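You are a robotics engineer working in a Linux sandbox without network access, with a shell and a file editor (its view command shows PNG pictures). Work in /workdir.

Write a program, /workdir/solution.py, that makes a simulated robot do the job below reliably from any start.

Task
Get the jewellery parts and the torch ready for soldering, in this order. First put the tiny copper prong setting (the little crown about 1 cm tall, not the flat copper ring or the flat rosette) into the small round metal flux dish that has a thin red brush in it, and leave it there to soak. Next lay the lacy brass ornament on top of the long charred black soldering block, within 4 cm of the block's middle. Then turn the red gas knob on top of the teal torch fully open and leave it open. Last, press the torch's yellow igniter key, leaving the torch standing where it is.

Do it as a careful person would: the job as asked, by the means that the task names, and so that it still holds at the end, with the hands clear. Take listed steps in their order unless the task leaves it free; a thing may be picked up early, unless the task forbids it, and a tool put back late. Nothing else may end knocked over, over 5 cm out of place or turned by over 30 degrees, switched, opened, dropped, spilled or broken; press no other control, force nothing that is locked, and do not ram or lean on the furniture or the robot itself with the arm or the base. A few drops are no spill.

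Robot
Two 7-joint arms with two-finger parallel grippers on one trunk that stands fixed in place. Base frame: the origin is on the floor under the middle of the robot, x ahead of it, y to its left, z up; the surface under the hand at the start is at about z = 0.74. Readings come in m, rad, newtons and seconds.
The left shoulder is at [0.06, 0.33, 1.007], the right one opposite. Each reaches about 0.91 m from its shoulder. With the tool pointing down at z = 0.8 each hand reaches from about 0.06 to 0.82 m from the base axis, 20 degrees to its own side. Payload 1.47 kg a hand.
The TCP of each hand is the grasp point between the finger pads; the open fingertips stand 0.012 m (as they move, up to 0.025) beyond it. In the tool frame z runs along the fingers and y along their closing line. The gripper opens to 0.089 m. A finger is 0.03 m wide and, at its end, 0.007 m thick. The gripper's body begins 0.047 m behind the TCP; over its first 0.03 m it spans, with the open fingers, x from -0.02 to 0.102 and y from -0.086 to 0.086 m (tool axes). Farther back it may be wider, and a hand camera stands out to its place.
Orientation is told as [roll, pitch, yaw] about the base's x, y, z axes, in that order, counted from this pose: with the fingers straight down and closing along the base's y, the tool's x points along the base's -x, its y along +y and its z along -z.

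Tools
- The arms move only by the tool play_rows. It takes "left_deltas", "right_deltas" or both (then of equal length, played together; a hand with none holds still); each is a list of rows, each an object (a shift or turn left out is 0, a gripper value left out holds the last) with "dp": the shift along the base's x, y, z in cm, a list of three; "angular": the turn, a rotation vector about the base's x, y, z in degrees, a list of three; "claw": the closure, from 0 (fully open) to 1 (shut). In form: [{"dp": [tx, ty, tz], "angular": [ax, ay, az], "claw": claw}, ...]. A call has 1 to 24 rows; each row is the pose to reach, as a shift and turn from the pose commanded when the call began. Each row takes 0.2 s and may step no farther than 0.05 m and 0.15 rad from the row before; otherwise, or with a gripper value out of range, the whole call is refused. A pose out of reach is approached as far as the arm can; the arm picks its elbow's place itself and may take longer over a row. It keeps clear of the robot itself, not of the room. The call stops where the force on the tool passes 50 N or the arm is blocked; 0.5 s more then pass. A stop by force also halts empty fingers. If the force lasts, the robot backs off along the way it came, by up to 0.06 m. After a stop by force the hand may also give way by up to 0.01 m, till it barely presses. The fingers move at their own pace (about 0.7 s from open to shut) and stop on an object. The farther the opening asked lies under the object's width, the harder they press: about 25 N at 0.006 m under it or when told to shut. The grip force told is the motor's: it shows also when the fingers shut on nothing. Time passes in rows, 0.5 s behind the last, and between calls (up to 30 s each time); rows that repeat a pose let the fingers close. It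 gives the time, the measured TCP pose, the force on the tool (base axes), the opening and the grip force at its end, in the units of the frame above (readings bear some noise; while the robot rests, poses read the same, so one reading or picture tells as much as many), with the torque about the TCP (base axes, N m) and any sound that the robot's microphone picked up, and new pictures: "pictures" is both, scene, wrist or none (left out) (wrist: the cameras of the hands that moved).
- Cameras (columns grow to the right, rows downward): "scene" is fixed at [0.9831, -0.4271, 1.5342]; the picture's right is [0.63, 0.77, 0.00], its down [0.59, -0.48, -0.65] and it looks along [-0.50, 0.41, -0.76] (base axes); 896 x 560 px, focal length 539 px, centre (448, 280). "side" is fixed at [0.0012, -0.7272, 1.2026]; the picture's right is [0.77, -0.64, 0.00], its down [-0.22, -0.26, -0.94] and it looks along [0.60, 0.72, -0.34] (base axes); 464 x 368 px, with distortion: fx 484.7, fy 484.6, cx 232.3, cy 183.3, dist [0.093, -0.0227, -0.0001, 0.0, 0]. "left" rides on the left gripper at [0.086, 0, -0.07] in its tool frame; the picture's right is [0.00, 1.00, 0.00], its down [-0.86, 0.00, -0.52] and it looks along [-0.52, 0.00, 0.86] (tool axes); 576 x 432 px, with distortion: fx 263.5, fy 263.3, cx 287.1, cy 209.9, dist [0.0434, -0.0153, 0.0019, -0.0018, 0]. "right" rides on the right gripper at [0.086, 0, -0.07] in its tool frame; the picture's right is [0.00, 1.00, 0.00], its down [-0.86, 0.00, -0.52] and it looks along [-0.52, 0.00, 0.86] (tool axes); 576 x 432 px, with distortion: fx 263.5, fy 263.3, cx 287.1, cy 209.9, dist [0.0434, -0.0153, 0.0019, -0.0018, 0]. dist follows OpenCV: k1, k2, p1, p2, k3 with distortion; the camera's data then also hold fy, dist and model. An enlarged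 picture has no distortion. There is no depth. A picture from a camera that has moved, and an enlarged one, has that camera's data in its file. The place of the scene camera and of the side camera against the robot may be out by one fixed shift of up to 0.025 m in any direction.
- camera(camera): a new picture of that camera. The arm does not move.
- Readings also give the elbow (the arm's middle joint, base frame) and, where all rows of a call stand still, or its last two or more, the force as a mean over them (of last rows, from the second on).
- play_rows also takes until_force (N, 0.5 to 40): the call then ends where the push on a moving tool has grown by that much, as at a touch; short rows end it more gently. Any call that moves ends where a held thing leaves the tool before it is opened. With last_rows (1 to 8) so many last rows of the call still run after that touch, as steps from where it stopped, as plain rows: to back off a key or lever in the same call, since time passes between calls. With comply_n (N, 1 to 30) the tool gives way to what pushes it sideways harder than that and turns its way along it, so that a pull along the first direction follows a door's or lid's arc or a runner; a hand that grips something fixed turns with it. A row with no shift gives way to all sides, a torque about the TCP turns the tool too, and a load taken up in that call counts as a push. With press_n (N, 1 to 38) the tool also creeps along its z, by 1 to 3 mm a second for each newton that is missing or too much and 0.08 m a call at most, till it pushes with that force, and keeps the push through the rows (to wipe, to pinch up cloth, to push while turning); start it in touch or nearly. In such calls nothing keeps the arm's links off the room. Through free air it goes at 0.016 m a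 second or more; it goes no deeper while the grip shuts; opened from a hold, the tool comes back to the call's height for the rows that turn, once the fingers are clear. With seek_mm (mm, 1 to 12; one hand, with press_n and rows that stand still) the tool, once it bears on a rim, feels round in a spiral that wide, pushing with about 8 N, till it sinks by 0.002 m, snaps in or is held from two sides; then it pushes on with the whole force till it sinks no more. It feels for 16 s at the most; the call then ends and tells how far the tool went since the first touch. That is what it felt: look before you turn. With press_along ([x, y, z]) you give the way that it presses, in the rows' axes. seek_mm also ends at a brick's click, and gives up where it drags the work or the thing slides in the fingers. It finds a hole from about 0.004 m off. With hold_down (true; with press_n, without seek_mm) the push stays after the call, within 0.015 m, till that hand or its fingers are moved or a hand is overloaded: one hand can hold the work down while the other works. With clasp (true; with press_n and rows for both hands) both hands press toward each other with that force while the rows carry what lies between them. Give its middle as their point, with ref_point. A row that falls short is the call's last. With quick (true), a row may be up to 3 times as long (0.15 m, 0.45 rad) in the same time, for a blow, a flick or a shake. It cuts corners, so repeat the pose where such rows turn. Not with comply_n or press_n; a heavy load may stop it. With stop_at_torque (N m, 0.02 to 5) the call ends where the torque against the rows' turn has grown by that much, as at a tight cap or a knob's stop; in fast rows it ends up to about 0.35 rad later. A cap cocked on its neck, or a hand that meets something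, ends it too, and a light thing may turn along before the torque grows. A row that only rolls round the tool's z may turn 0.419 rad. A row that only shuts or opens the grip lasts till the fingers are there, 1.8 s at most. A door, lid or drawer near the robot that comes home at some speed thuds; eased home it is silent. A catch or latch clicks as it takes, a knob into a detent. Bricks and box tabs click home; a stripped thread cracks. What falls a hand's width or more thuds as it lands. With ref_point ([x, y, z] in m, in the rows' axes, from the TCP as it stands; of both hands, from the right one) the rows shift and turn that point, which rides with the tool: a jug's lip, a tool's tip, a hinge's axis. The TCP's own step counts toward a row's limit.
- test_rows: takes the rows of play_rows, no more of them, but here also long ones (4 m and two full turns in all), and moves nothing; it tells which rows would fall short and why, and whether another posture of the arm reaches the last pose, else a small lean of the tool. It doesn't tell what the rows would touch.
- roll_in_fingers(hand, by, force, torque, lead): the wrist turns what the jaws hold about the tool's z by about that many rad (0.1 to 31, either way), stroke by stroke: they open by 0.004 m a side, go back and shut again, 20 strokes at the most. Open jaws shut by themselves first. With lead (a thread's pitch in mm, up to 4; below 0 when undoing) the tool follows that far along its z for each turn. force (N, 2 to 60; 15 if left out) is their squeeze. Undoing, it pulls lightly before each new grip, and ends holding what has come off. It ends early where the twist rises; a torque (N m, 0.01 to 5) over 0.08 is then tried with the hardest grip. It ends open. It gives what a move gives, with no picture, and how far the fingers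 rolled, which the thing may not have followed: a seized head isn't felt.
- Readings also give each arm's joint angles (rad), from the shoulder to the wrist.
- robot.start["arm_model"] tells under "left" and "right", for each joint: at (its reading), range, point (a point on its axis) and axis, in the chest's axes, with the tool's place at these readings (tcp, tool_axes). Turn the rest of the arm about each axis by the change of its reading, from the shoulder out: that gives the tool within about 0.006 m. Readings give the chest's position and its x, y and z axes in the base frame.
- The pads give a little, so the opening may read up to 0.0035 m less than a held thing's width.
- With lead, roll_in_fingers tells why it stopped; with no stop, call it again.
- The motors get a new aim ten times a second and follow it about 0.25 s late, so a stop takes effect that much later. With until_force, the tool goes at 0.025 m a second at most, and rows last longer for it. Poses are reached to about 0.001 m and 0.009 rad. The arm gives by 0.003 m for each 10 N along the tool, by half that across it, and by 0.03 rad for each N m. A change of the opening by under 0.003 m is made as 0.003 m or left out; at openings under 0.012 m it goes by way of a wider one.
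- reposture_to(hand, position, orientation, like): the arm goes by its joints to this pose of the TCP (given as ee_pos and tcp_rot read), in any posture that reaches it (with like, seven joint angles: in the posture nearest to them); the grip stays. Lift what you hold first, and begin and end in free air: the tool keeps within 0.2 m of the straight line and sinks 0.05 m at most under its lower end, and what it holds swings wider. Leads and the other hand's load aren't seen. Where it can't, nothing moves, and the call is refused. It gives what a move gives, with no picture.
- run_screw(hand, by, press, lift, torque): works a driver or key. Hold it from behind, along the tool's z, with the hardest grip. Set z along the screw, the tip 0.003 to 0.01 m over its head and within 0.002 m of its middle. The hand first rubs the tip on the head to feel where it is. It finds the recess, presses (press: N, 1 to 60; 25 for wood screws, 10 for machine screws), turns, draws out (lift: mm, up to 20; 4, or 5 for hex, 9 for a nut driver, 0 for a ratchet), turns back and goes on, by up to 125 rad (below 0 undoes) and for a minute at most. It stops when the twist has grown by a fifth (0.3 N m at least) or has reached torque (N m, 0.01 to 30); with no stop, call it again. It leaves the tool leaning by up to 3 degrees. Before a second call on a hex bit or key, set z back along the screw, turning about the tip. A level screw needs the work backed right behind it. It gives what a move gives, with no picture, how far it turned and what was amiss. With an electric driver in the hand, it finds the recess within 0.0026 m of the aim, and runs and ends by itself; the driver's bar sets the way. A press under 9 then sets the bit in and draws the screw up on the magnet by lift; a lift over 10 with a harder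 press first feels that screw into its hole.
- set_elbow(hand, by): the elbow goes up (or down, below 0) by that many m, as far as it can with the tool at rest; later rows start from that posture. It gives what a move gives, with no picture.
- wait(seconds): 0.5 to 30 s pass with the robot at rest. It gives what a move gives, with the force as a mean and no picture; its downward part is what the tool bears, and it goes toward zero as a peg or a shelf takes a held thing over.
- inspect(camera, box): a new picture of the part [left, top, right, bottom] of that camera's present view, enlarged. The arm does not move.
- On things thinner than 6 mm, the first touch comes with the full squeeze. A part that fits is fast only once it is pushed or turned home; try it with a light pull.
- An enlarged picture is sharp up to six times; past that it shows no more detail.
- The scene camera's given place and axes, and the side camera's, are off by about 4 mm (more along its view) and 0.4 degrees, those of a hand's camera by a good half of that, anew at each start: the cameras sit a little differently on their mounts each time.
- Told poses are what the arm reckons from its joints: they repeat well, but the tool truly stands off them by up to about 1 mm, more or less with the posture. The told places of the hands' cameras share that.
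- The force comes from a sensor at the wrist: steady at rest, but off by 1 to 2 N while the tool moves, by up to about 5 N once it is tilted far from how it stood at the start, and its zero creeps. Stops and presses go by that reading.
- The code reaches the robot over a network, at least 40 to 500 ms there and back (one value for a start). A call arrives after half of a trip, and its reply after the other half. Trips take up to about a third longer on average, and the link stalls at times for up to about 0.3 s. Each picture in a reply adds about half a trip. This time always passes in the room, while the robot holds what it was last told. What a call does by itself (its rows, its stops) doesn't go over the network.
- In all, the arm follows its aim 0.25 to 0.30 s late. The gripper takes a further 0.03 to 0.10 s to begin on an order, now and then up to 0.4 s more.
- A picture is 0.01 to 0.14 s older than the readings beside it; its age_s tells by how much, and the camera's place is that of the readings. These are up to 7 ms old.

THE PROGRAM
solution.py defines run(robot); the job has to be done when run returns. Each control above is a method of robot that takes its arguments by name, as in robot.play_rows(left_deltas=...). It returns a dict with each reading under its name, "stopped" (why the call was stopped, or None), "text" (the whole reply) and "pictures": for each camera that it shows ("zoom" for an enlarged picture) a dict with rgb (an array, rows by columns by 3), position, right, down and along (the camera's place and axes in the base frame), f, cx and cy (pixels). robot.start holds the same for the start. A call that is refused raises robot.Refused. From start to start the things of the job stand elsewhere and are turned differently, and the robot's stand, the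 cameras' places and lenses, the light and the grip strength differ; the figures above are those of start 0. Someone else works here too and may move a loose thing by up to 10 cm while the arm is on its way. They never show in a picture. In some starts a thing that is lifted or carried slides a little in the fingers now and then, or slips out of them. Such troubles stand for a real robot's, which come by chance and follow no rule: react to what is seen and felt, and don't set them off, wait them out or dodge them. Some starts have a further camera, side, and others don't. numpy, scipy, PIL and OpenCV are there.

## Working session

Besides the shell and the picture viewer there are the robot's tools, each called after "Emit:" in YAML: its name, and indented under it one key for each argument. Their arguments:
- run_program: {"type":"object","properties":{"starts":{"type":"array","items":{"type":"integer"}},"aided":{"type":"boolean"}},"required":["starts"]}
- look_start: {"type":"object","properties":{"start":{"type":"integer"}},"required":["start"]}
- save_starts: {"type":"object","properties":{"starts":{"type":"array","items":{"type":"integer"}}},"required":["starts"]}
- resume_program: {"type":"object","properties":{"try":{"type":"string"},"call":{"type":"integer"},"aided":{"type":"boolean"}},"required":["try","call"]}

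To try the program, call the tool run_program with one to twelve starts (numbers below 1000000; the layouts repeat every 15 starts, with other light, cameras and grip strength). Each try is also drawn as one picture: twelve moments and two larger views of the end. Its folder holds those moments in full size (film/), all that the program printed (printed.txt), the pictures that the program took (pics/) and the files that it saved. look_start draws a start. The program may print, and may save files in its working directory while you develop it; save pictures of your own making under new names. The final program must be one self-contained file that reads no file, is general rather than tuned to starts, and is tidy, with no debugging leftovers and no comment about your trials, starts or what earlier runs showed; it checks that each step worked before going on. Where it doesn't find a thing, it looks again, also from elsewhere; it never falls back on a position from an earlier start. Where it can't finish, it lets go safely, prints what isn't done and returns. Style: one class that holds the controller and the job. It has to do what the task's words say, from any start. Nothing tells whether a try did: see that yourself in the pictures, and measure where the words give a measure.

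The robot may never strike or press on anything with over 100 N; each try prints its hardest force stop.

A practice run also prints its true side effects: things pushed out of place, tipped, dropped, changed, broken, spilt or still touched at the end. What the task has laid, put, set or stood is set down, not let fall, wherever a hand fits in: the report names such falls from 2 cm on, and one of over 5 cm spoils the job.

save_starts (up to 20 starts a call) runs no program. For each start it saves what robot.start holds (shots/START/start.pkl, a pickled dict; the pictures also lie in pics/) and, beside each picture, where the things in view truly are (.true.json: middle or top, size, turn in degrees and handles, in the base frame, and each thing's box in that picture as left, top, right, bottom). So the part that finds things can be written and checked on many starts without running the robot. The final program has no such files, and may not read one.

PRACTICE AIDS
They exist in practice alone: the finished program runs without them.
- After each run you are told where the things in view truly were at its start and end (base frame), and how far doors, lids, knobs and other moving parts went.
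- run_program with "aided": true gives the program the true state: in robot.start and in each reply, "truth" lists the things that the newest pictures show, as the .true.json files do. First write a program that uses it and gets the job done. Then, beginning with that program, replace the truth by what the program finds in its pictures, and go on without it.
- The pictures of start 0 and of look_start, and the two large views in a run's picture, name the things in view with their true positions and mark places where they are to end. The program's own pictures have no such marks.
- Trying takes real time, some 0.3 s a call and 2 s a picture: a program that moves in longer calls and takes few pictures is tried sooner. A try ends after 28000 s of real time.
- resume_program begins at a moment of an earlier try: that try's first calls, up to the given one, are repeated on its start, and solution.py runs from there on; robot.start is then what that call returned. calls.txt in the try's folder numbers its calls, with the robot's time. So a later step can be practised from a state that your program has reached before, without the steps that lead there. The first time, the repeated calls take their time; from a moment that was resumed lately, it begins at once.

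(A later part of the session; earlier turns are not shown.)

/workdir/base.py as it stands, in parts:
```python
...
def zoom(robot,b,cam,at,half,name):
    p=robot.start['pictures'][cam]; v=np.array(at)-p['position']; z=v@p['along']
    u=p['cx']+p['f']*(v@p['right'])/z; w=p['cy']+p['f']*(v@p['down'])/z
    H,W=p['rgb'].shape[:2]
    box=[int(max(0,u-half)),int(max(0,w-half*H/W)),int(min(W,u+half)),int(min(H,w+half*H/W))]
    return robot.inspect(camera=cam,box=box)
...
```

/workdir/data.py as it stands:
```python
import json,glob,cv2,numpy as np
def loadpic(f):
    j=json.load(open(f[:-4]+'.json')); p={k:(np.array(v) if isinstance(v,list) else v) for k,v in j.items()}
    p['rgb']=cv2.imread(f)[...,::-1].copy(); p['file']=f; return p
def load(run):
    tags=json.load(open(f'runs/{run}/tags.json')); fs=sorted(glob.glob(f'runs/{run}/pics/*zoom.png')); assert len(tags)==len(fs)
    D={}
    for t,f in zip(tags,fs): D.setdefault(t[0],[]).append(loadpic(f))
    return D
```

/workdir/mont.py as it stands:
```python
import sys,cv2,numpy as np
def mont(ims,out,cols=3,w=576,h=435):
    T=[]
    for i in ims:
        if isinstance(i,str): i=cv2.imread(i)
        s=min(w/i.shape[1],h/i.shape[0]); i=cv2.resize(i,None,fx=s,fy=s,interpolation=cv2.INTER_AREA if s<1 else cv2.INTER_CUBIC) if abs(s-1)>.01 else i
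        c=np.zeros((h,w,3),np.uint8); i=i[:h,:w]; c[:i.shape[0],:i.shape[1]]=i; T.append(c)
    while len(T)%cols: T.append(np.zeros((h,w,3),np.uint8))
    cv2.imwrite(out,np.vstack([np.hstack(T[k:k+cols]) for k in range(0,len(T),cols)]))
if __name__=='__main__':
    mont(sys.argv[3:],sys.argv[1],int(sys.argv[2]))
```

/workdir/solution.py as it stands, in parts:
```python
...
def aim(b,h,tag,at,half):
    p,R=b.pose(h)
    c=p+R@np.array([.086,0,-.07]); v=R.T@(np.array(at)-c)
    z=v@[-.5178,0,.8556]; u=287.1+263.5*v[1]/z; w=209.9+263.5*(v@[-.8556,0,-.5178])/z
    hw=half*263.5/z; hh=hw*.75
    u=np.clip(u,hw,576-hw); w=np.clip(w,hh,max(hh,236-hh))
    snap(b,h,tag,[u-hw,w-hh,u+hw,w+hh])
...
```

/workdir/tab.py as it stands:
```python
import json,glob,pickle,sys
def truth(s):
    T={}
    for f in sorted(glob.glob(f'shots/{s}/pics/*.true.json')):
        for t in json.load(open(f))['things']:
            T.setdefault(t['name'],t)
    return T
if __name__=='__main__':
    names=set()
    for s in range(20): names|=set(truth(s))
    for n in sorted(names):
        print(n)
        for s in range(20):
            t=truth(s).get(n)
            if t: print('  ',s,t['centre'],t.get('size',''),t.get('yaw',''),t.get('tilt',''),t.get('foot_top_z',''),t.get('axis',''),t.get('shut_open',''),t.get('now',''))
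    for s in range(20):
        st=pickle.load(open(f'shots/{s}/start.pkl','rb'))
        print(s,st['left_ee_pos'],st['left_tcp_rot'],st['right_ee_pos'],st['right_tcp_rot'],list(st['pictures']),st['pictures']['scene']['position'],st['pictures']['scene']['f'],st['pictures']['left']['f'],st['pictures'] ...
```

View /workdir/v/a.png

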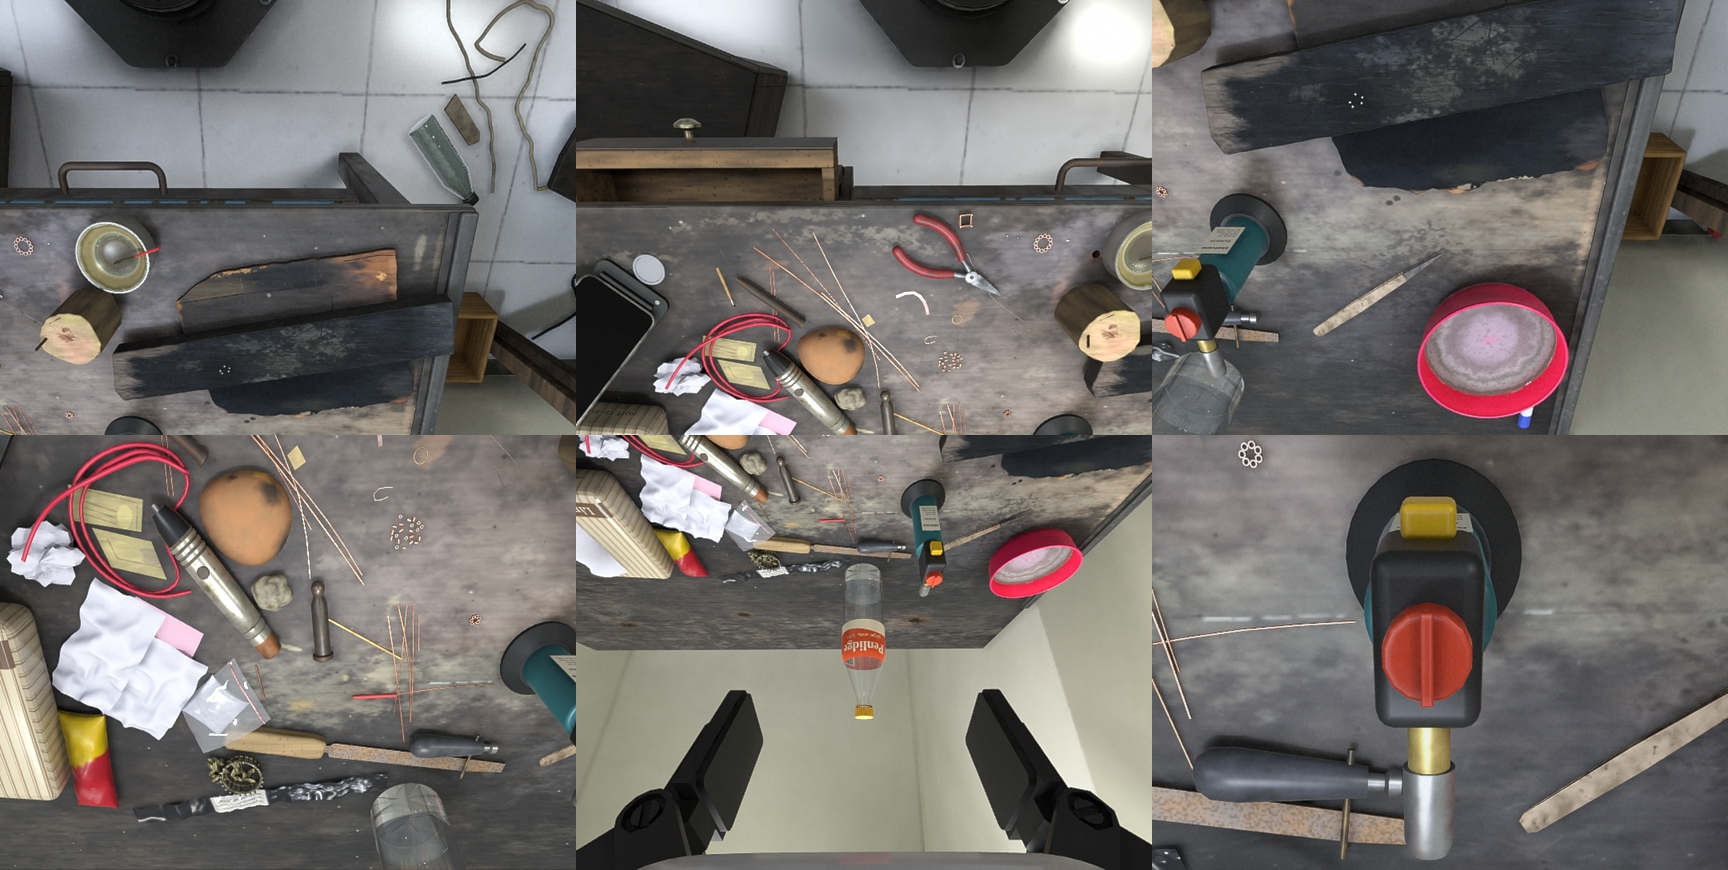

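```bash
cd /workdir && python3 - <<'E'
import pickle,numpy as np
from tab import *
for s in range(8):
    st=pickle.load(open(f'shots/{s}/start.pkl','rb'))
    out=[]
    for h,sy in(('left',.33),('right',-.33)):
        p=st[h+'_ee_pos']; az=np.degrees(np.arctan2(p[1]-sy,p[0]-.06)); q=st[h+'_joint angles']
        out.append((h,round(az),np.degrees(q).round().tolist()))
    print(s,out)
m=st['arm_model']
print(m.keys() if isinstance(m,dict) else m)
for h in('left','right'):
    j=m[h]; print(j if not isinstance(j,dict) else {k:(v if k!='joints' else [(x['range'],x['point'],x['axis']) for x in v]) for k,v in j.items()})
print([k for k in st]); print({k:v for k,v in st['pictures']['left'].items() if k!='rgb'})
E
```

```text
0 [('left', -27, [67.0, -13.0, -36.0, 114.0, -8.0, 77.0, -147.0]), ('right', 32, [58.0, -23.0, -20.0, 112.0, -7.0, 89.0, -140.0])]
1 [('left', -16, [36.0, -25.0, -16.0, 126.0, -7.0, 78.0, -157.0]), ('right', 22, [83.0, -27.0, -48.0, 117.0, -21.0, 82.0, -139.0])]
2 [('left', -30, [63.0, -30.0, -24.0, 121.0, -12.0, 86.0, -138.0]), ('right', 35, [56.0, -20.0, -17.0, 119.0, -6.0, 81.0, -140.0])]
3 [('left', -16, [84.0, -41.0, -46.0, 120.0, -28.0, 92.0, -135.0]), ('right', 25, [83.0, -22.0, -49.0, 114.0, -17.0, 81.0, -141.0])]
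4 [('left', -19, [85.0, -36.0, -48.0, 116.0, -26.0, 90.0, -136.0]), ('right', 34, [54.0, -21.0, -17.0, 119.0, -6.0, 81.0, -140.0])]
5 [('left', -33, [41.0, -21.0, -6.0, 117.0, -2.0, 83.0, -145.0]), ('right', 28, [64.0, -31.0, -25.0, 116.0, -13.0, 93.0, -138.0])]
6 [('left', -21, [39.0, -18.0, -15.0, 121.0, -5.0, 76.0, -154.0]), ('right', 22, [83.0, -27.0, -48.0, 115.0, -20.0, 84.0, -140.0])]
7 [('left', -26, [74.0, -15.0, -43.0, 116.0, -10.0, 76.0, -145.0]), ('right', 18, [78.0, -35.0, -44.0, 119.0, -23.0, 87.0, -139.0])]
dict_keys(['left', 'right'])
{'at': [1.29486, -0.26354, -0.74316, 2.01778, -0.18291, 1.32366, -2.52741], 'range': [[-3.05433, 3.05433], [-2.02458, 2.05949], [-3.05433, 3.05433], [-0.05236, 3.15905], [-3.05433, 3.05433], [-1.65806, 3.10669], [-3.05433, 3.05433]], 'point': [[0.06, 0.33, 0.0], [0.06, 0.33, 0.0], [0.0392, 0.4035, 0.2829], [0.0836, 0.3772, 0.293], [0.3783, 0.1865, 0.2832], [0.3783, 0.1865, 0.2832], [0.4404, 0.1427, 0.1862]], 'axis': [[0.0, 0.0, -1.0], [0.9622, 0.2724, 0.0], [0.071, -0.2507, -0.9655], [0.5306, 0.8291, -0.1763], [-0.7924, 0.559, 0.2442], [0.5765, 0.8171, 0.0002], [-0.0004, 0.0001, 1.0]], 'slides': [False, False, False, False, False, False, False], 'tcp': [0.4405, 0.1427, 0.0364], 'tool_axes': [[-1.0, 0.0002, -0.0004], [0.0002, 1.0, -0.0001], [0.0004, -0.0001, -1.0]]}
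{'at': [1.3631, -0.60371, -0.76899, 2.08026, -0.40806, 1.52629, -2.43229], 'range': [[-3.05433, 3.05433], [-2.02458, 2.05949], [-3.05433, 3.05433], [-0.05236, 3.15905], [-3.05433, 3.05433], [-1.65806, 3.10669], [-3.05433, 3.05433]], 'point': [[0.06, -0.33, 0.0], [0.06, -0.33, 0.0], [0.0257, -0.4927, 0.2412], [0.0678, -0.4699, 0.2626], [0.3497, -0.268, 0.3182], [0.3497, -0.268, 0.3182], [0.4074, -0.2187, 0.2211]], 'axis': [[0.0, 0.0, 1.0], [-0.9785, 0.2063, 0.0], [-0.1171, -0.5554, 0.8233], [-0.5851, 0.7084, 0.3948], [0.7577, 0.651, -0.0454], [-0.6518, 0.7584, -0.0018], [0.0005, -0.002, -1.0]], 'slides': [False, False, False, False, False, False, False], 'tcp': [0.4075, -0.219, 0.0713], 'tool_axes': [[-1.0, -0.0005, -0.0005], [-0.0005, 1.0, -0.002], [0.0005, -0.002, -1.0]]}
['stopped', 'text', 'time', 'left_ee_pos', 'left_tcp_rot', 'left_contact_force', 'left_moment', 'left_grip_width', 'left_grip_force', 'left_joint angles', 'left_elbow', 'right_ee_pos', 'right_tcp_rot', 'right_contact_force', 'right_moment', 'right_grip_width', 'right_grip_force', 'right_joint angles', 'right_elbow', 'chest position', 'chest axes', 'pictures', 'arm_model']
{'position': array([0.3544, 0.143 , 1.113 ]), 'right': array([ 8.0e-04,  1.0e+00, -1.1e-03]), 'down': array([ 8.555e-01, -1.000e-04,  5.178e-01]), 'along': array([ 0.5178, -0.0014, -0.8555]), 'f': 263.5, 'cx': 287.1, 'cy': 209.9, 'fy': 263.3, 'dist': array([ 0.0434, -0.0153,  0.0019, -0.0018,  0.    ]), 'model': 'radial', 'age_s': 0.098}
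```

```bash
cd /workdir && mkdir -p src && cat > src/a_head.py <<'E'
"""Gets the jewellery parts and the torch ready for soldering.

The hand cameras map the bench by stereo from shifted poses. Each thing is then found by its shape and
colour, measured again from close by, handled by touch, and looked at once more to check the step.
"""
import itertools

import cv2
import numpy as np
from scipy import ndimage
from scipy.optimize import least_squares
from scipy.spatial.transform import Rotation

# A pose is [x, y, z, yaw, pitch] in m and degrees. A view is a dict: rgb, at, axes (rows: right, down, along), K.
SIDE = {'left': 1, 'right': -1}
SHOULDER = np.array([0.06, 0.33])
FULL_OPEN = 0.0889
FREE_RAY = 12.0  # degrees from the tool's z to the middle of what a hand camera sees past the fingers
UP = np.array([0.0, 0.0, 1.0])


class SolderingPrep:
    def __init__(self, robot):
        self.robot = robot
        self.now = robot.start
        self.aim = {hand: self.measured(hand) for hand in SIDE}
        self.opening = {hand: self.now[hand + '_grip_width'] for hand in SIDE}
        self.mount = {hand: self.camera_mount(hand) for hand in SIDE}
        self.fix = {hand: np.zeros(6) for hand in SIDE}
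        self.white = {hand: np.ones(3) for hand in SIDE}
        self.top = 0.74
        self.points = np.empty((0, 3))
        self.tiles = []

E
cat > src/b_motion.py <<'E'
    # ---------------------------------------------------------------- moving

    @staticmethod
    def axes(pose):
        """The tool's x, y and z as columns."""
        return Rotation.from_euler('yz', [pose[4], pose[3]], degrees=True).as_matrix() * [-1, 1, -1]

    @staticmethod
    def heading(degrees):
        return np.array([np.cos(np.radians(degrees)), np.sin(np.radians(degrees)), 0.0])

    @staticmethod
    def tip(opening):
        """How far the fingertips stand beyond the TCP."""
        return np.sqrt(0.055 ** 2 - (opening / 2 - 0.009) ** 2) - 0.030

    @staticmethod
    def least_twist(hand, at):
        """The yaw, counted to the hand's own side, at which its last joint is nearly at its end."""
        return np.degrees(np.arctan2(SIDE[hand] * at[1] - SHOULDER[1], at[0] - SHOULDER[0])) + 10

    def easy_yaw(self, hand, at):
        return SIDE[hand] * max(0.0, self.least_twist(hand, at))

    def measured(self, hand, yaw_near=0.0):
        _, pitch, yaw = np.degrees(self.now[hand + '_tcp_rot'])
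        return np.array([*self.now[hand + '_ee_pos'], yaw_near + (yaw - yaw_near + 180) % 360 - 180, pitch])

    def width(self, hand):
        return self.now[hand + '_grip_width']

    def play(self, hand, poses, opening=None, **options):
        """Plays one row for each pose and tells whether the last one was reached."""
        start = self.aim[hand]
        if opening is not None:
            self.opening[hand] = opening
        rows = []
        for pose in poses:
            turn = Rotation.from_matrix(self.axes(pose) @ self.axes(start).T).as_rotvec(degrees=True)
            rows.append({'dp': (100 * (pose[:3] - start[:3])).tolist(), 'angular': turn.tolist()})
            if opening is not None:
                rows[-1]['claw'] = float(np.clip(1 - opening / FULL_OPEN, 0, 1))
        self.now = self.robot.play_rows(**{hand + '_deltas': rows}, **options)
        goal = np.array(poses[-1], float)
        real = self.measured(hand, (start[3] + goal[3]) / 2)
        if np.abs(real[3:] - goal[3:]).max() > 2:
            goal[3:] = real[3:]
        reached = (not self.now['stopped'] and np.linalg.norm(real[:3] - goal[:3]) < 0.006
                   and np.array_equal(goal[3:], poses[-1][3:]))
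        goal[:3] = (goal[:3] + real[:3]) / 2 if reached else real[:3]
        self.aim[hand] = goal
        return reached

    def move(self, hand, *poses, opening=None, step=0.04, **options):
        """Goes straight from pose to pose and tells whether the last one was reached."""
        rows, last = [], self.aim[hand]
        for pose in np.array(poses, float):
            span = max(np.linalg.norm(pose[:3] - last[:3]) / step, np.linalg.norm(pose[3:] - last[3:]) / 7)
            if span > 0.05:
                rows += list(np.linspace(last, pose, int(np.ceil(span)) + 1)[1:])
                last = pose
        rows = rows or [np.array(poses[-1], float)]
        for first in range(0, len(rows), 24):
            if not self.play(hand, rows[first:first + 24], opening, **options):
                return False
        return True

    def shifted(self, hand, shift):
        return self.aim[hand] + [*shift, 0, 0]

    def grip(self, hand, opening):
        self.play(hand, [self.aim[hand]] * 3, opening)
        return self.width(hand)

    def safe_height(self, places):
        """The lowest TCP height at which an upright hand, turned any way, clears all that the map holds."""
        high = self.points[self.points[:, 2] > self.top + 0.01]
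        high = high[np.argsort(-high[:, 2])]
        high = high[np.unique(np.round(high[:, :2] * 100) @ [1000, 1], return_index=True)[1]]
        places = np.asarray(places)
        apart = np.linalg.norm(places[..., None, :2] - high[:, :2], axis=-1)
        above = np.interp(apart, [0.06, 0.085, 0.125, 0.14, 0.17, 0.18], [0.05, 0.0, -0.02, -0.1, -0.1, -1])
        return (high[:, 2] + above).max(axis=-1, initial=self.top + 0.06)

    def travel(self, hand, goal, opening=None):
        """Goes up as far as needed, across by a low and short way, and down to the goal."""
        start, goal = self.aim[hand], np.array(goal, float)
        length = np.linalg.norm(goal[:2] - start[:2])
        bends = itertools.product((0, -0.08, 0.08, -0.16, 0.16), repeat=2) if length > 0.15 else [(0, 0)]
        routes = []
        for bend in bends:
            via = (start + goal) / 2 + [*bend, 0, 0, 0]
            way = np.vstack([np.linspace(start, via, 16), np.linspace(via, goal, 16)])
            height = max(self.safe_height(way).max(), min(start[2], goal[2]))
            if via[0] > min(start[0], goal[0], 0.3) - 0.001:
                routes.append((height + 0.2 * np.linalg.norm(np.diff(way[:, :2], axis=0), axis=1).sum(), height, via))
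        _, height, via = min(routes, key=lambda route: route[0])
        across = np.array([start, via, goal])
        across[:, 2] = np.maximum(across[:, 2], height)
        return self.move(hand, *across, goal, opening=opening)

    def park(self, hand):
        at = [0.3, SIDE[hand] * 0.42, self.top + 0.4]
        self.move(hand, self.shifted(hand, UP * max(0.0, self.top + 0.25 - self.aim[hand][2])))
        self.travel(hand, [*at, self.easy_yaw(hand, at), 0])

    def take_turn(self, hand):
        """Gets the other hand out of this one's way."""
        other = 'left' if hand == 'right' else 'right'
        if SIDE[other] * self.aim[other][1] < 0.41 or self.aim[other][0] > 0.31:
            self.park(other)

E
cat > src/c_see.py <<'E'
    # ---------------------------------------------------------------- seeing

    @staticmethod
    def project(view, points):
        seen = (np.asarray(points) - view['at']) @ (view['K'] @ view['axes']).T
        return seen[..., :2] / np.maximum(seen[..., 2:], 1e-6)

    @staticmethod
    def rays(view, pixels):
        pixels = np.concatenate([pixels, np.ones_like(pixels[..., :1])], axis=-1)
        return pixels @ np.linalg.inv(view['K'] @ view['axes']).T

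    @staticmethod
    def corrected(view, fix):
        return dict(view, at=view['at'] + fix[:3] @ view['axes'],
                    axes=Rotation.from_rotvec(fix[3:]).as_matrix() @ view['axes'])

    @staticmethod
    def grid(middle, half, cell):
        """A level square of points; x grows with the row and y with the column."""
        steps = np.arange(-round(half / cell), round(half / cell) + 1) * cell
        return np.stack([*np.meshgrid(steps, steps, indexing='ij'), np.zeros((len(steps),) * 2)], axis=-1) + middle

    def sample(self, view, points, image=None, border=cv2.BORDER_CONSTANT):
        pixels = self.project(view, points).astype(np.float32)
        return cv2.remap(view['rgb'] if image is None else image, pixels, None, cv2.INTER_LINEAR, borderMode=border)

    @staticmethod
    def as_view(picture):
        u, _, v = np.linalg.svd([picture['right'], picture['down'], picture['along']])
        lens = [[picture['f'], 0, picture['cx'] - 0.5], [0, picture['f'], picture['cy'] - 0.5], [0, 0, 1]]
        return {'rgb': picture['rgb'], 'at': np.array(picture['position']), 'axes': u @ v, 'K': np.array(lens)}

    def camera_mount(self, hand):
        """The hand's camera as a view in the tool's frame."""
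        view, tool = self.as_view(self.now['pictures'][hand]), self.axes(self.aim[hand])
        return dict(view, at=(view['at'] - self.aim[hand][:3]) @ tool, axes=view['axes'] @ tool)

    def snap(self, hand, at, half):
        """An enlarged view of what lies within half of the point."""
        mount = self.mount[hand]
        local = (at - self.aim[hand][:3]) @ self.axes(self.aim[hand])
        size = np.array(mount['rgb'].shape[1::-1])
        reach = np.clip(half * mount['K'][0, 0] / np.linalg.norm(local - mount['at']), 32, size[0] / 2) * size / size[0]
        middle = np.clip(self.project(mount, local), reach, size - reach)
        box = np.round([*(middle - reach), *(middle + reach)]).astype(int).tolist()
        view = self.as_view(self.robot.inspect(camera=hand, box=box)['pictures']['zoom'])
        view['rgb'] = np.clip(view['rgb'] / self.white[hand], 0, 255).astype(np.uint8)
        return self.corrected(view, self.fix[hand])

    def viewpoints(self, hand, at, distance, yaw, lean, shifts=((0, 0),)):
        """Poses from which the camera faces the point, lean degrees off plumb, far enough to clear the bench."""
        tool = self.axes([0, 0, 0, yaw, FREE_RAY - lean])
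        ray = np.sin(np.radians(lean)) * self.heading(yaw) - np.cos(np.radians(lean)) * UP
        aside = np.array(shifts) @ [self.heading(yaw), self.heading(yaw + 90)]
        while True:
            places = at + (aside - ray) * distance - tool @ self.mount[hand]['at']
            if (places[:, 2] >= self.safe_height(places)).all():
                return [np.array([*place, yaw, FREE_RAY - lean]) for place in places]
            distance += 0.02

    def scan(self, hand, at, distance, half, twist=0, lean=FREE_RAY, sweep=0.2):
        """Looks at the point from four poses, brings the map up to date there and returns the views."""
        self.take_turn(hand)
        at = np.array(at, float)
        yaw = self.easy_yaw(hand, at - [distance * np.sin(np.radians(lean)), 0, 0]) + SIDE[hand] * twist
        views = []
        for pose in self.viewpoints(hand, at, distance, yaw, lean, [(0, 0), (0.04, 0.125), (-0.12, 0), (0.04, -0.125)]):
            self.travel(hand, pose)
            views.append(self.snap(hand, at, half))
        self.update_map(views, min(self.top + sweep, views[0]['at'][2] - 0.1))
        return views

    def calibrate(self, hand, at):
        """Learns the colour cast of the hand's camera and how it truly sits on its mount."""
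        self.take_turn(hand)
        at, views = np.array(at), []
        for twist, lean in ((120, 22), (60, 2), (0, 12)):
            self.travel(hand, self.viewpoints(hand, at, 0.35, self.easy_yaw(hand, at) + SIDE[hand] * twist, lean)[0])
            views.append(self.snap(hand, at, 0.14))
        colours = np.log(np.vstack([view['rgb'].reshape(-1, 3) for view in views]) + 5.0)
        self.white[hand] = np.exp(np.median(colours - colours.mean(axis=1, keepdims=True), axis=0))
        self.fix[hand] = self.fit_mount(views, at)

    def fit_mount(self, views, at):
        """The small shift and turn of the camera that make the rays of matching features meet."""
        cell = 0.0005
        plane = self.grid(at, 0.13, cell)
        sift = cv2.SIFT_create(contrastThreshold=0.015)
        features = []
        for view in views:
            flat = cv2.cvtColor(self.sample(view, plane), cv2.COLOR_RGB2GRAY)
            spots, marks = sift.detectAndCompute(flat, cv2.erode((flat > 0).astype(np.uint8), np.ones((15, 15))))
            if len(spots) < 20:
                return np.zeros(6)
            features.append((plane[0, 0] + cell * np.array([[*spot.pt[::-1], 0] for spot in spots]), marks))
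        pairs = []
        for i, j in itertools.combinations(range(len(views)), 2):
            matches = cv2.BFMatcher(crossCheck=True).match(features[i][1], features[j][1])
            a, b = features[i][0][[m.queryIdx for m in matches]], features[j][0][[m.trainIdx for m in matches]]
            close = np.linalg.norm(a - b, axis=1) < 0.02
            pairs.append((i, j, self.project(views[i], a[close]), self.project(views[j], b[close])))

        def gaps(fix):
            moved, out = [self.corrected(view, fix) for view in views], []
            for i, j, a, b in pairs:
                across = np.cross(self.rays(moved[i], a), self.rays(moved[j], b))
                base = moved[j]['at'] - moved[i]['at']
                scale = np.linalg.norm(views[j]['at'] - views[i]['at']) / np.linalg.norm(base)
                out.append(across @ base / np.linalg.norm(across, axis=1) * scale)
            return np.concatenate(out)

        fix, spread = np.zeros(6), np.array([0.002] * 3 + [0.003] * 3)
        if len(gaps(fix)) < 30:
            return fix
        for tolerance in (0.004, 0.001, 0.0005, 0.0003, 0.0003):
            trust = 1 / (1 + (gaps(fix) / tolerance) ** 2)
            weights = np.sqrt(30 * trust / trust.sum()) / 0.0003
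            fix = least_squares(lambda x: np.concatenate([gaps(x) * weights, x / spread]), fix, x_scale=spread).x
        return fix

    @staticmethod
    def texture(rgb):
        """Fine detail of brightness and warmth, scaled to a like strength everywhere."""
        light = np.log(rgb.astype(np.float32) + 12)
        detail = cv2.GaussianBlur(np.dstack([light.mean(axis=2), 0.75 * (light[..., 0] - light[..., 2])]), (0, 0), 0.6)
        detail -= cv2.GaussianBlur(detail, (0, 0), 3)
        return detail / np.sqrt(cv2.GaussianBlur((detail ** 2).sum(axis=2), (0, 0), 3) + 0.02 ** 2)[..., None]

    def stereo(self, views, ceiling):
        """Sweeps level planes through the views at half size: the first of them, its points, and which are sure."""
        halve = np.array([[0.5, 0, -0.25], [0, 0.5, -0.25], [0, 0, 1]])
        views = [dict(view, rgb=cv2.resize(view['rgb'], None, fx=0.5, fy=0.5, interpolation=cv2.INTER_AREA),
                      K=halve @ view['K']) for view in views]
        first, details = views[0], [self.texture(view['rgb']) for view in views]
        rows, columns = first['rgb'].shape[:2]
        step = 1 / (first['K'][0, 0] * max(0.01, *(np.linalg.norm(view['at'] - first['at']) for view in views)))
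        nearness = np.arange(1 / first['at'][2], 1 / (first['at'][2] - ceiling), step)
        back = np.linalg.inv(first['K'] @ first['axes'])
        cost = np.empty((rows, columns, len(nearness)), np.float32)
        for level, near in enumerate(nearness):
            misfits = []
            for view, detail in zip(views[1:], details[1:]):
                warp = view['K'] @ view['axes'] @ (np.eye(3) - np.outer(first['at'] - view['at'], UP * near)) @ back
                gap = np.abs(details[0] - cv2.warpPerspective(
                    detail, warp, (columns, rows), flags=cv2.INTER_LINEAR | cv2.WARP_INVERSE_MAP, borderValue=(np.nan,) * 2))
                misfits.append(cv2.blur(np.nan_to_num(np.minimum(gap[..., 0] + gap[..., 1], 1.5), nan=0.8), (3, 3)))
            cost[..., level] = (np.sum(misfits, axis=0) - 0.7 * np.max(misfits, axis=0)) / (len(misfits) - 0.7)
        total = np.zeros_like(cost)
        for order, way in itertools.product(((0, 1, 2), (1, 0, 2)), (1, -1)):
            path = np.zeros_like(cost.transpose(order)[0])
            for costs, totals in zip(cost.transpose(order)[::way], total.transpose(order)[::way]):
                path -= path.min(axis=1, keepdims=True)
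                cheapest = np.minimum(path, 1.6)
                cheapest[:, 1:] = np.minimum(cheapest[:, 1:], path[:, :-1] + 0.12)
                cheapest[:, :-1] = np.minimum(cheapest[:, :-1], path[:, 1:] + 0.12)
                path = cheapest + costs
                totals += path
        best = total.argmin(axis=2).clip(1, len(nearness) - 2)[..., None]
        smooth = cv2.blur(cost, (5, 5))
        below, here, above = (np.take_along_axis(smooth, best + k, 2)[..., 0] for k in (-1, 0, 1))
        level = best[..., 0] + np.clip((below - above) / (2 * np.maximum(np.maximum(below, above) - here, 0.02)), -0.7, 0.7)
        margin = np.where(abs(np.arange(len(nearness)) - best) > 3, total, np.inf).min(axis=2) - total.min(axis=2)
        patches = np.where((margin > 1.5) & (here < 0.6), best[..., 0], -9).astype(np.int16)
        cv2.filterSpeckles(patches, -9, 20, 1)
        rays = self.rays(first, np.dstack(np.meshgrid(np.arange(columns), np.arange(rows))).astype(float))
        points = first['at'] - rays / (np.minimum(rays[..., 2], -0.01) * (nearness[0] + level * step))[..., None]
        return first, points, (patches >= 0) & (rays[..., 2] < -0.2)

    def update_map(self, views, ceiling):
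        """Adds the views' points to the map and drops old ones that they see again or see through."""
        first, points, sure = self.stereo(views, ceiling)
        column, row = np.round(self.project(first, self.points)).astype(int).T
        seen = (column >= 0) & (column < sure.shape[1]) & (row >= 0) & (row < sure.shape[0])
        row, column = row * seen, column * seen
        lowest = np.where(ndimage.uniform_filter(sure.astype(float), 9) > 0.3, points[..., 2], np.inf)
        stale = seen & (self.points[:, 2] < ceiling) & (self.points[:, 2] > lowest[row, column] - 0.008)
        fresh = points[sure]
        fresh = fresh[(fresh[:, 2] > self.top - 0.03) & (fresh[:, 0] > 0.17) & (np.linalg.norm(fresh[:, :2], axis=1) < 1.1)]
        self.points = np.vstack([self.points[~stale], fresh])

    def survey(self):
        """Maps the bench: tall things from high up first, then four tiles from closer."""
        for hand in SIDE:
            self.move(hand, self.shifted(hand, UP * max(0.0, self.top + 0.4 - self.aim[hand][2])))
        self.scan('right', [0.72, -0.05, self.top + 0.1], 0.62, 0.7, lean=36, sweep=0.42)
        for hand in ('right', 'left'):
            self.calibrate(hand, [0.46, SIDE[hand] * 0.14, self.top])
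            for x, lean in ((0.42, 12), (0.7, 20)):
                at = np.array([x, SIDE[hand] * 0.18, self.top])
                self.tiles.append(self.scan(hand, at, 0.47, 0.29, lean=lean))
        counts, edges = np.histogram(self.points[:, 2], np.arange(self.top - 0.03, self.top + 0.03, 0.0005))
        self.top = edges[ndimage.gaussian_filter1d(counts.astype(float), 3).argmax()] + 0.00025

E
cat > src/z_tail.py <<'E'

def run(robot):
    SolderingPrep(robot).work()
E
cat > src/dev_collect.py <<'E'

import json
class Dev(SolderingPrep):
    tag=''; log=[]
    def snap(self,hand,at,half):
        self.log.append([self.tag,hand,self.fix[hand].tolist(),self.white[hand].tolist(),list(map(float,at))]); return super().snap(hand,at,half)
    def scan(self,hand,at,*a,**k):
        if self.tag.startswith(('survey','cal')) or not self.tag: self.tag='survey%d'%len(self.log)
        return super().scan(hand,at,*a,**k)
    def calibrate(self,hand,at):
        self.tag='cal'+hand; super().calibrate(hand,at); print(hand,self.fix[hand].round(4),self.white[hand].round(3))
    def play(self,hand,poses,*a,**k):
        ok=super().play(hand,poses,*a,**k)
        if not ok: print('short',self.tag,hand,np.round(poses[-1],3),self.aim[hand].round(3),self.now['stopped'],np.round(self.now[hand+'_joint angles'],2))
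        return ok
def run(robot):
    b=Dev(robot)
    tr=robot.start['truth']; tr=tr['things'] if isinstance(tr,dict) else tr
    T={t['name']:t for t in tr}
    b.survey(); print('top',b.top,len(b.points),b.points[:,2].max())
    def g(n): return np.array(T[n]['centre'])
    for tag,n,h,d,half,hover in(('setting','copper prong setting','right',0.27,0.11,0.09),('dish','flux dish','right',0.27,0.11,0.1),('ornament','brass filigree ornament','right',0.25,0.1,0.1),('block','charred soldering block','right',0.38,0.24,0),('torch','torch gas knob','left',0.2,0.07,0.09)):
        if n not in T: continue
        b.tag=tag; b.scan(h,g(n),d,half)
        if hover:
            b.tag=tag+'hover'; p=g(n)+[0,0,hover]; p[2]=max(p[2],b.safe_height(p))
            b.travel(h,[*p,SIDE[h]*80,0],opening=0.03); b.snap(h,g(n),0.05); b.grip(h,FULL_OPEN)
    json.dump(dict(log=b.log,top=b.top,truth=T),open('tags.json','w'))
    print('time',b.now['time'])
E
cat src/a_head.py src/b_motion.py src/c_see.py src/dev_collect.py > solution.py && python3 -c "import solution"
```

```text
(no output)
```

Emit:
run_program:
  starts: [16]
  aided: true

```text
start 16: the program ran to its end; ended at 151 s after 114 calls; force stops 0; side effects: none; picture: runs/009_start16/film.png
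truly, at the start (base frame, m): copper prong setting middle [0.449, -0.012, 0.744], turned -108.0 degrees; flux dish middle [0.29, 0.064, 0.755], turned -90.0 degrees; brass filigree ornament middle [0.653, -0.26, 0.749], turned -98.0 degrees; charred soldering block middle [0.386, 0.218, 0.761], turned -90.0 degrees; torch gas knob middle [0.52, 0.04, 0.901], turned to 0.0 degrees (shut 0.0, open 120.0); torch igniter key middle [0.493, 0.04, 0.871], slid to -0.0 (shut 0.0, open 0.005); lid middle [0.712, -0.057, 1.053], turned -90.0 degrees; dapping punch middle [0.484, -0.169, 0.75], turned -90.0 degrees; clay crucible middle [0.405, -0.232, 0.754], turned -98.0 degrees; pumice stone middle [0.46, -0.214, 0.748], turned -70.0 degrees; bright copper wire middle [0.391, -0.189, 0.741], turned -90.0 degrees; brass rod middle [0.502, -0.129, 0.741], turned -90.0 degrees; rotary handpiece middle [0.454, -0.256, 0.753], turned -90.0 degrees; butane torch middle [0.535, 0.04, 0.818], turned -90.0 degrees; brass square middle [0.366, -0.194, 0.74], turned -90.0 degrees; jump ring middle [0.365, -0.102, 0.74], turned -90.0 degrees
truly, at the end (base frame, m): copper prong setting middle [0.449, -0.012, 0.744], turned -108.0 degrees; flux dish middle [0.29, 0.064, 0.755], turned -90.0 degrees; brass filigree ornament middle [0.653, -0.26, 0.749], turned -98.0 degrees; charred soldering block middle [0.386, 0.218, 0.761], turned -90.0 degrees; torch gas knob middle [0.52, 0.04, 0.901], turned to 0.0 degrees (shut 0.0, open 120.0); torch igniter key middle [0.493, 0.04, 0.871], slid to -0.0 (shut 0.0, open 0.005); butane torch middle [0.535, 0.04, 0.818], turned -90.0 degrees; lid middle [0.712, -0.057, 1.053], turned -90.0 degrees; water bottle middle [0.712, -0.057,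 0.899], turned -90.0 degrees; tiny copper rosette middle [0.485, -0.031, 0.741], turned -90.0 degrees; black pin vice middle [0.63, -0.021, 0.752], turned -90.0 degrees; round wooden block middle [0.353, 0.025, 0.781], turned -90.0 degrees; fine copper wire middle [0.52, -0.081, 0.741], turned -90.0 degrees; thick copper wire middle [0.531, -0.087, 0.742], turned -90.0 degrees; soldering tweezers leaf middle [0.602, 0.143, 0.745], turned to -0.0 degrees (shut 0.0, open 2.0); fine copper wire middle [0.526, -0.092, 0.742], turned -90.0 degrees
truly, parts that move: torch gas knob turns from 0 (shut) to 120 (open) degrees: 0 at the start, 0 to 0 on the way, 0 at the end; torch igniter key slides from 0 (shut) to 5 (open) mm: -0 at the start, -0 to -0 on the way, -0 at the end; soldering tweezers leaf turns from 0 (shut) to 2 (open) degrees: -0 at the start, -0 to -0 on the way, -0 at the end; chain nose pliers handle turns from 0 (shut) to 35 (open) degrees: 0 at the start, 0 to 0 on the way, 0 at the end; blue lined tool drawer slides from 0 (shut) to 330 (open) mm: 0 at the start, 0 to 0 on the way, 0 at the end
short survey0 right [  0.487   0.029   1.313   0.    -24.   ] [ 4.850e-01  2.100e-02  1.312e+00  0.000e+00 -2.400e+01] None [ 1.09  0.51 -0.71  0.47  0.13  1.89 -2.57]
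right [-0.001   0.0017  0.0005  0.002  -0.0009 -0.0007] [1.066 0.983 0.953]
left [ 0.0032  0.0001  0.      0.0018 -0.0029 -0.0017] [1.043 0.987 0.972]
top 0.7412499999999965 184038 1.158035859981017
short block right [0.408 0.267 1.063 0.    0.   ] [0.394 0.227 1.062 0.    0.   ] None [ 0.98  0.9   0.21  0.42 -0.17  1.83 -2.08]
time 151.0
```

```bash
cd /workdir && cat > dev.py <<'E'
import json,glob,cv2,numpy as np,importlib,sys,os,pickle,time
from data import loadpic
from mont import mont
def build():
    src=''.join(open(f).read() for f in sorted(glob.glob('src/[a-y]_*.py'))+['src/z_tail.py']); open('main.py','w').write(src); return src
build()
import main
S=main.SolderingPrep
def blank(top=0.74):
    b=S.__new__(S); b.top=top; b.points=np.empty((0,3)); b.tiles=[]; return b
def load(run):
    J=json.load(open(f'runs/{run}/tags.json')); fs=sorted(glob.glob(f'runs/{run}/pics/*zoom.png')); assert len(J['log'])==len(fs),(len(J['log']),len(fs))
    D={}
    for t,f in zip(J['log'],fs):
        v=S.as_view(loadpic(f)); v['rgb']=np.clip(v['rgb']/np.array(t[3]),0,255).astype(np.uint8); v=S.corrected(v,np.array(t[2])); v['file']=f; v['aimed']=np.array(t[4])
        D.setdefault(t[0],[]).append(v)
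    return D,J
def hmap(P,top,box=(0.2,1.0,-0.5,0.5),cell=0.002,hi=0.1):
    n=(round((box[1]-box[0])/cell),round((box[3]-box[2])/cell)); H=np.full(n,-1.)
    i=((P[:,0]-box[0])/cell).astype(int); j=((P[:,1]-box[2])/cell).astype(int); k=(i>=0)&(i<n[0])&(j>=0)&(j<n[1])
    np.maximum.at(H,(i[k],j[k]),P[k,2]-top)
    im=cv2.applyColorMap((np.sqrt(np.clip((H+0.003)/hi,0,1))*255).astype(np.uint8),cv2.COLORMAP_TURBO); im[H==-1]=0; im[H>0.2]=255
    return im
E
python3 - <<'E'
from dev import *
D,J=load('009_start16'); print(list(D))
b=blank(); ims=[]
for t in D:
    if t.startswith('survey'):
        t0=time.time(); b.update_map(D[t],min(.74+(0.42 if t=='survey0' else 0.2),D[t][0]['at'][2]-.1)); print(t,time.time()-t0,len(b.points))
        if t=='survey0': ims.append(hmap(b.points,.74,hi=.35,cell=0.004))
ims.append(hmap(b.points,.74))
mont(ims,'v/a.png',2,900,720)
mont([D[t][0]['rgb'][...,::-1].copy() for t in D if not t.startswith('cal')],'v/b.png',4,480,362)
E
```

```text
['survey0', 'calright', 'survey7', 'survey11', 'calleft', 'survey18', 'survey22', 'setting', 'settinghover', 'dish', 'dishhover', 'ornament', 'ornamenthover', 'block', 'torch', 'torchhover']
survey0 0.30850982666015625 20736
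survey7 0.20202016830444336 76861
survey11 0.21708917617797852 115722
survey18 0.2005906105041504 148852
survey22 0.21630167961120605 184038
```

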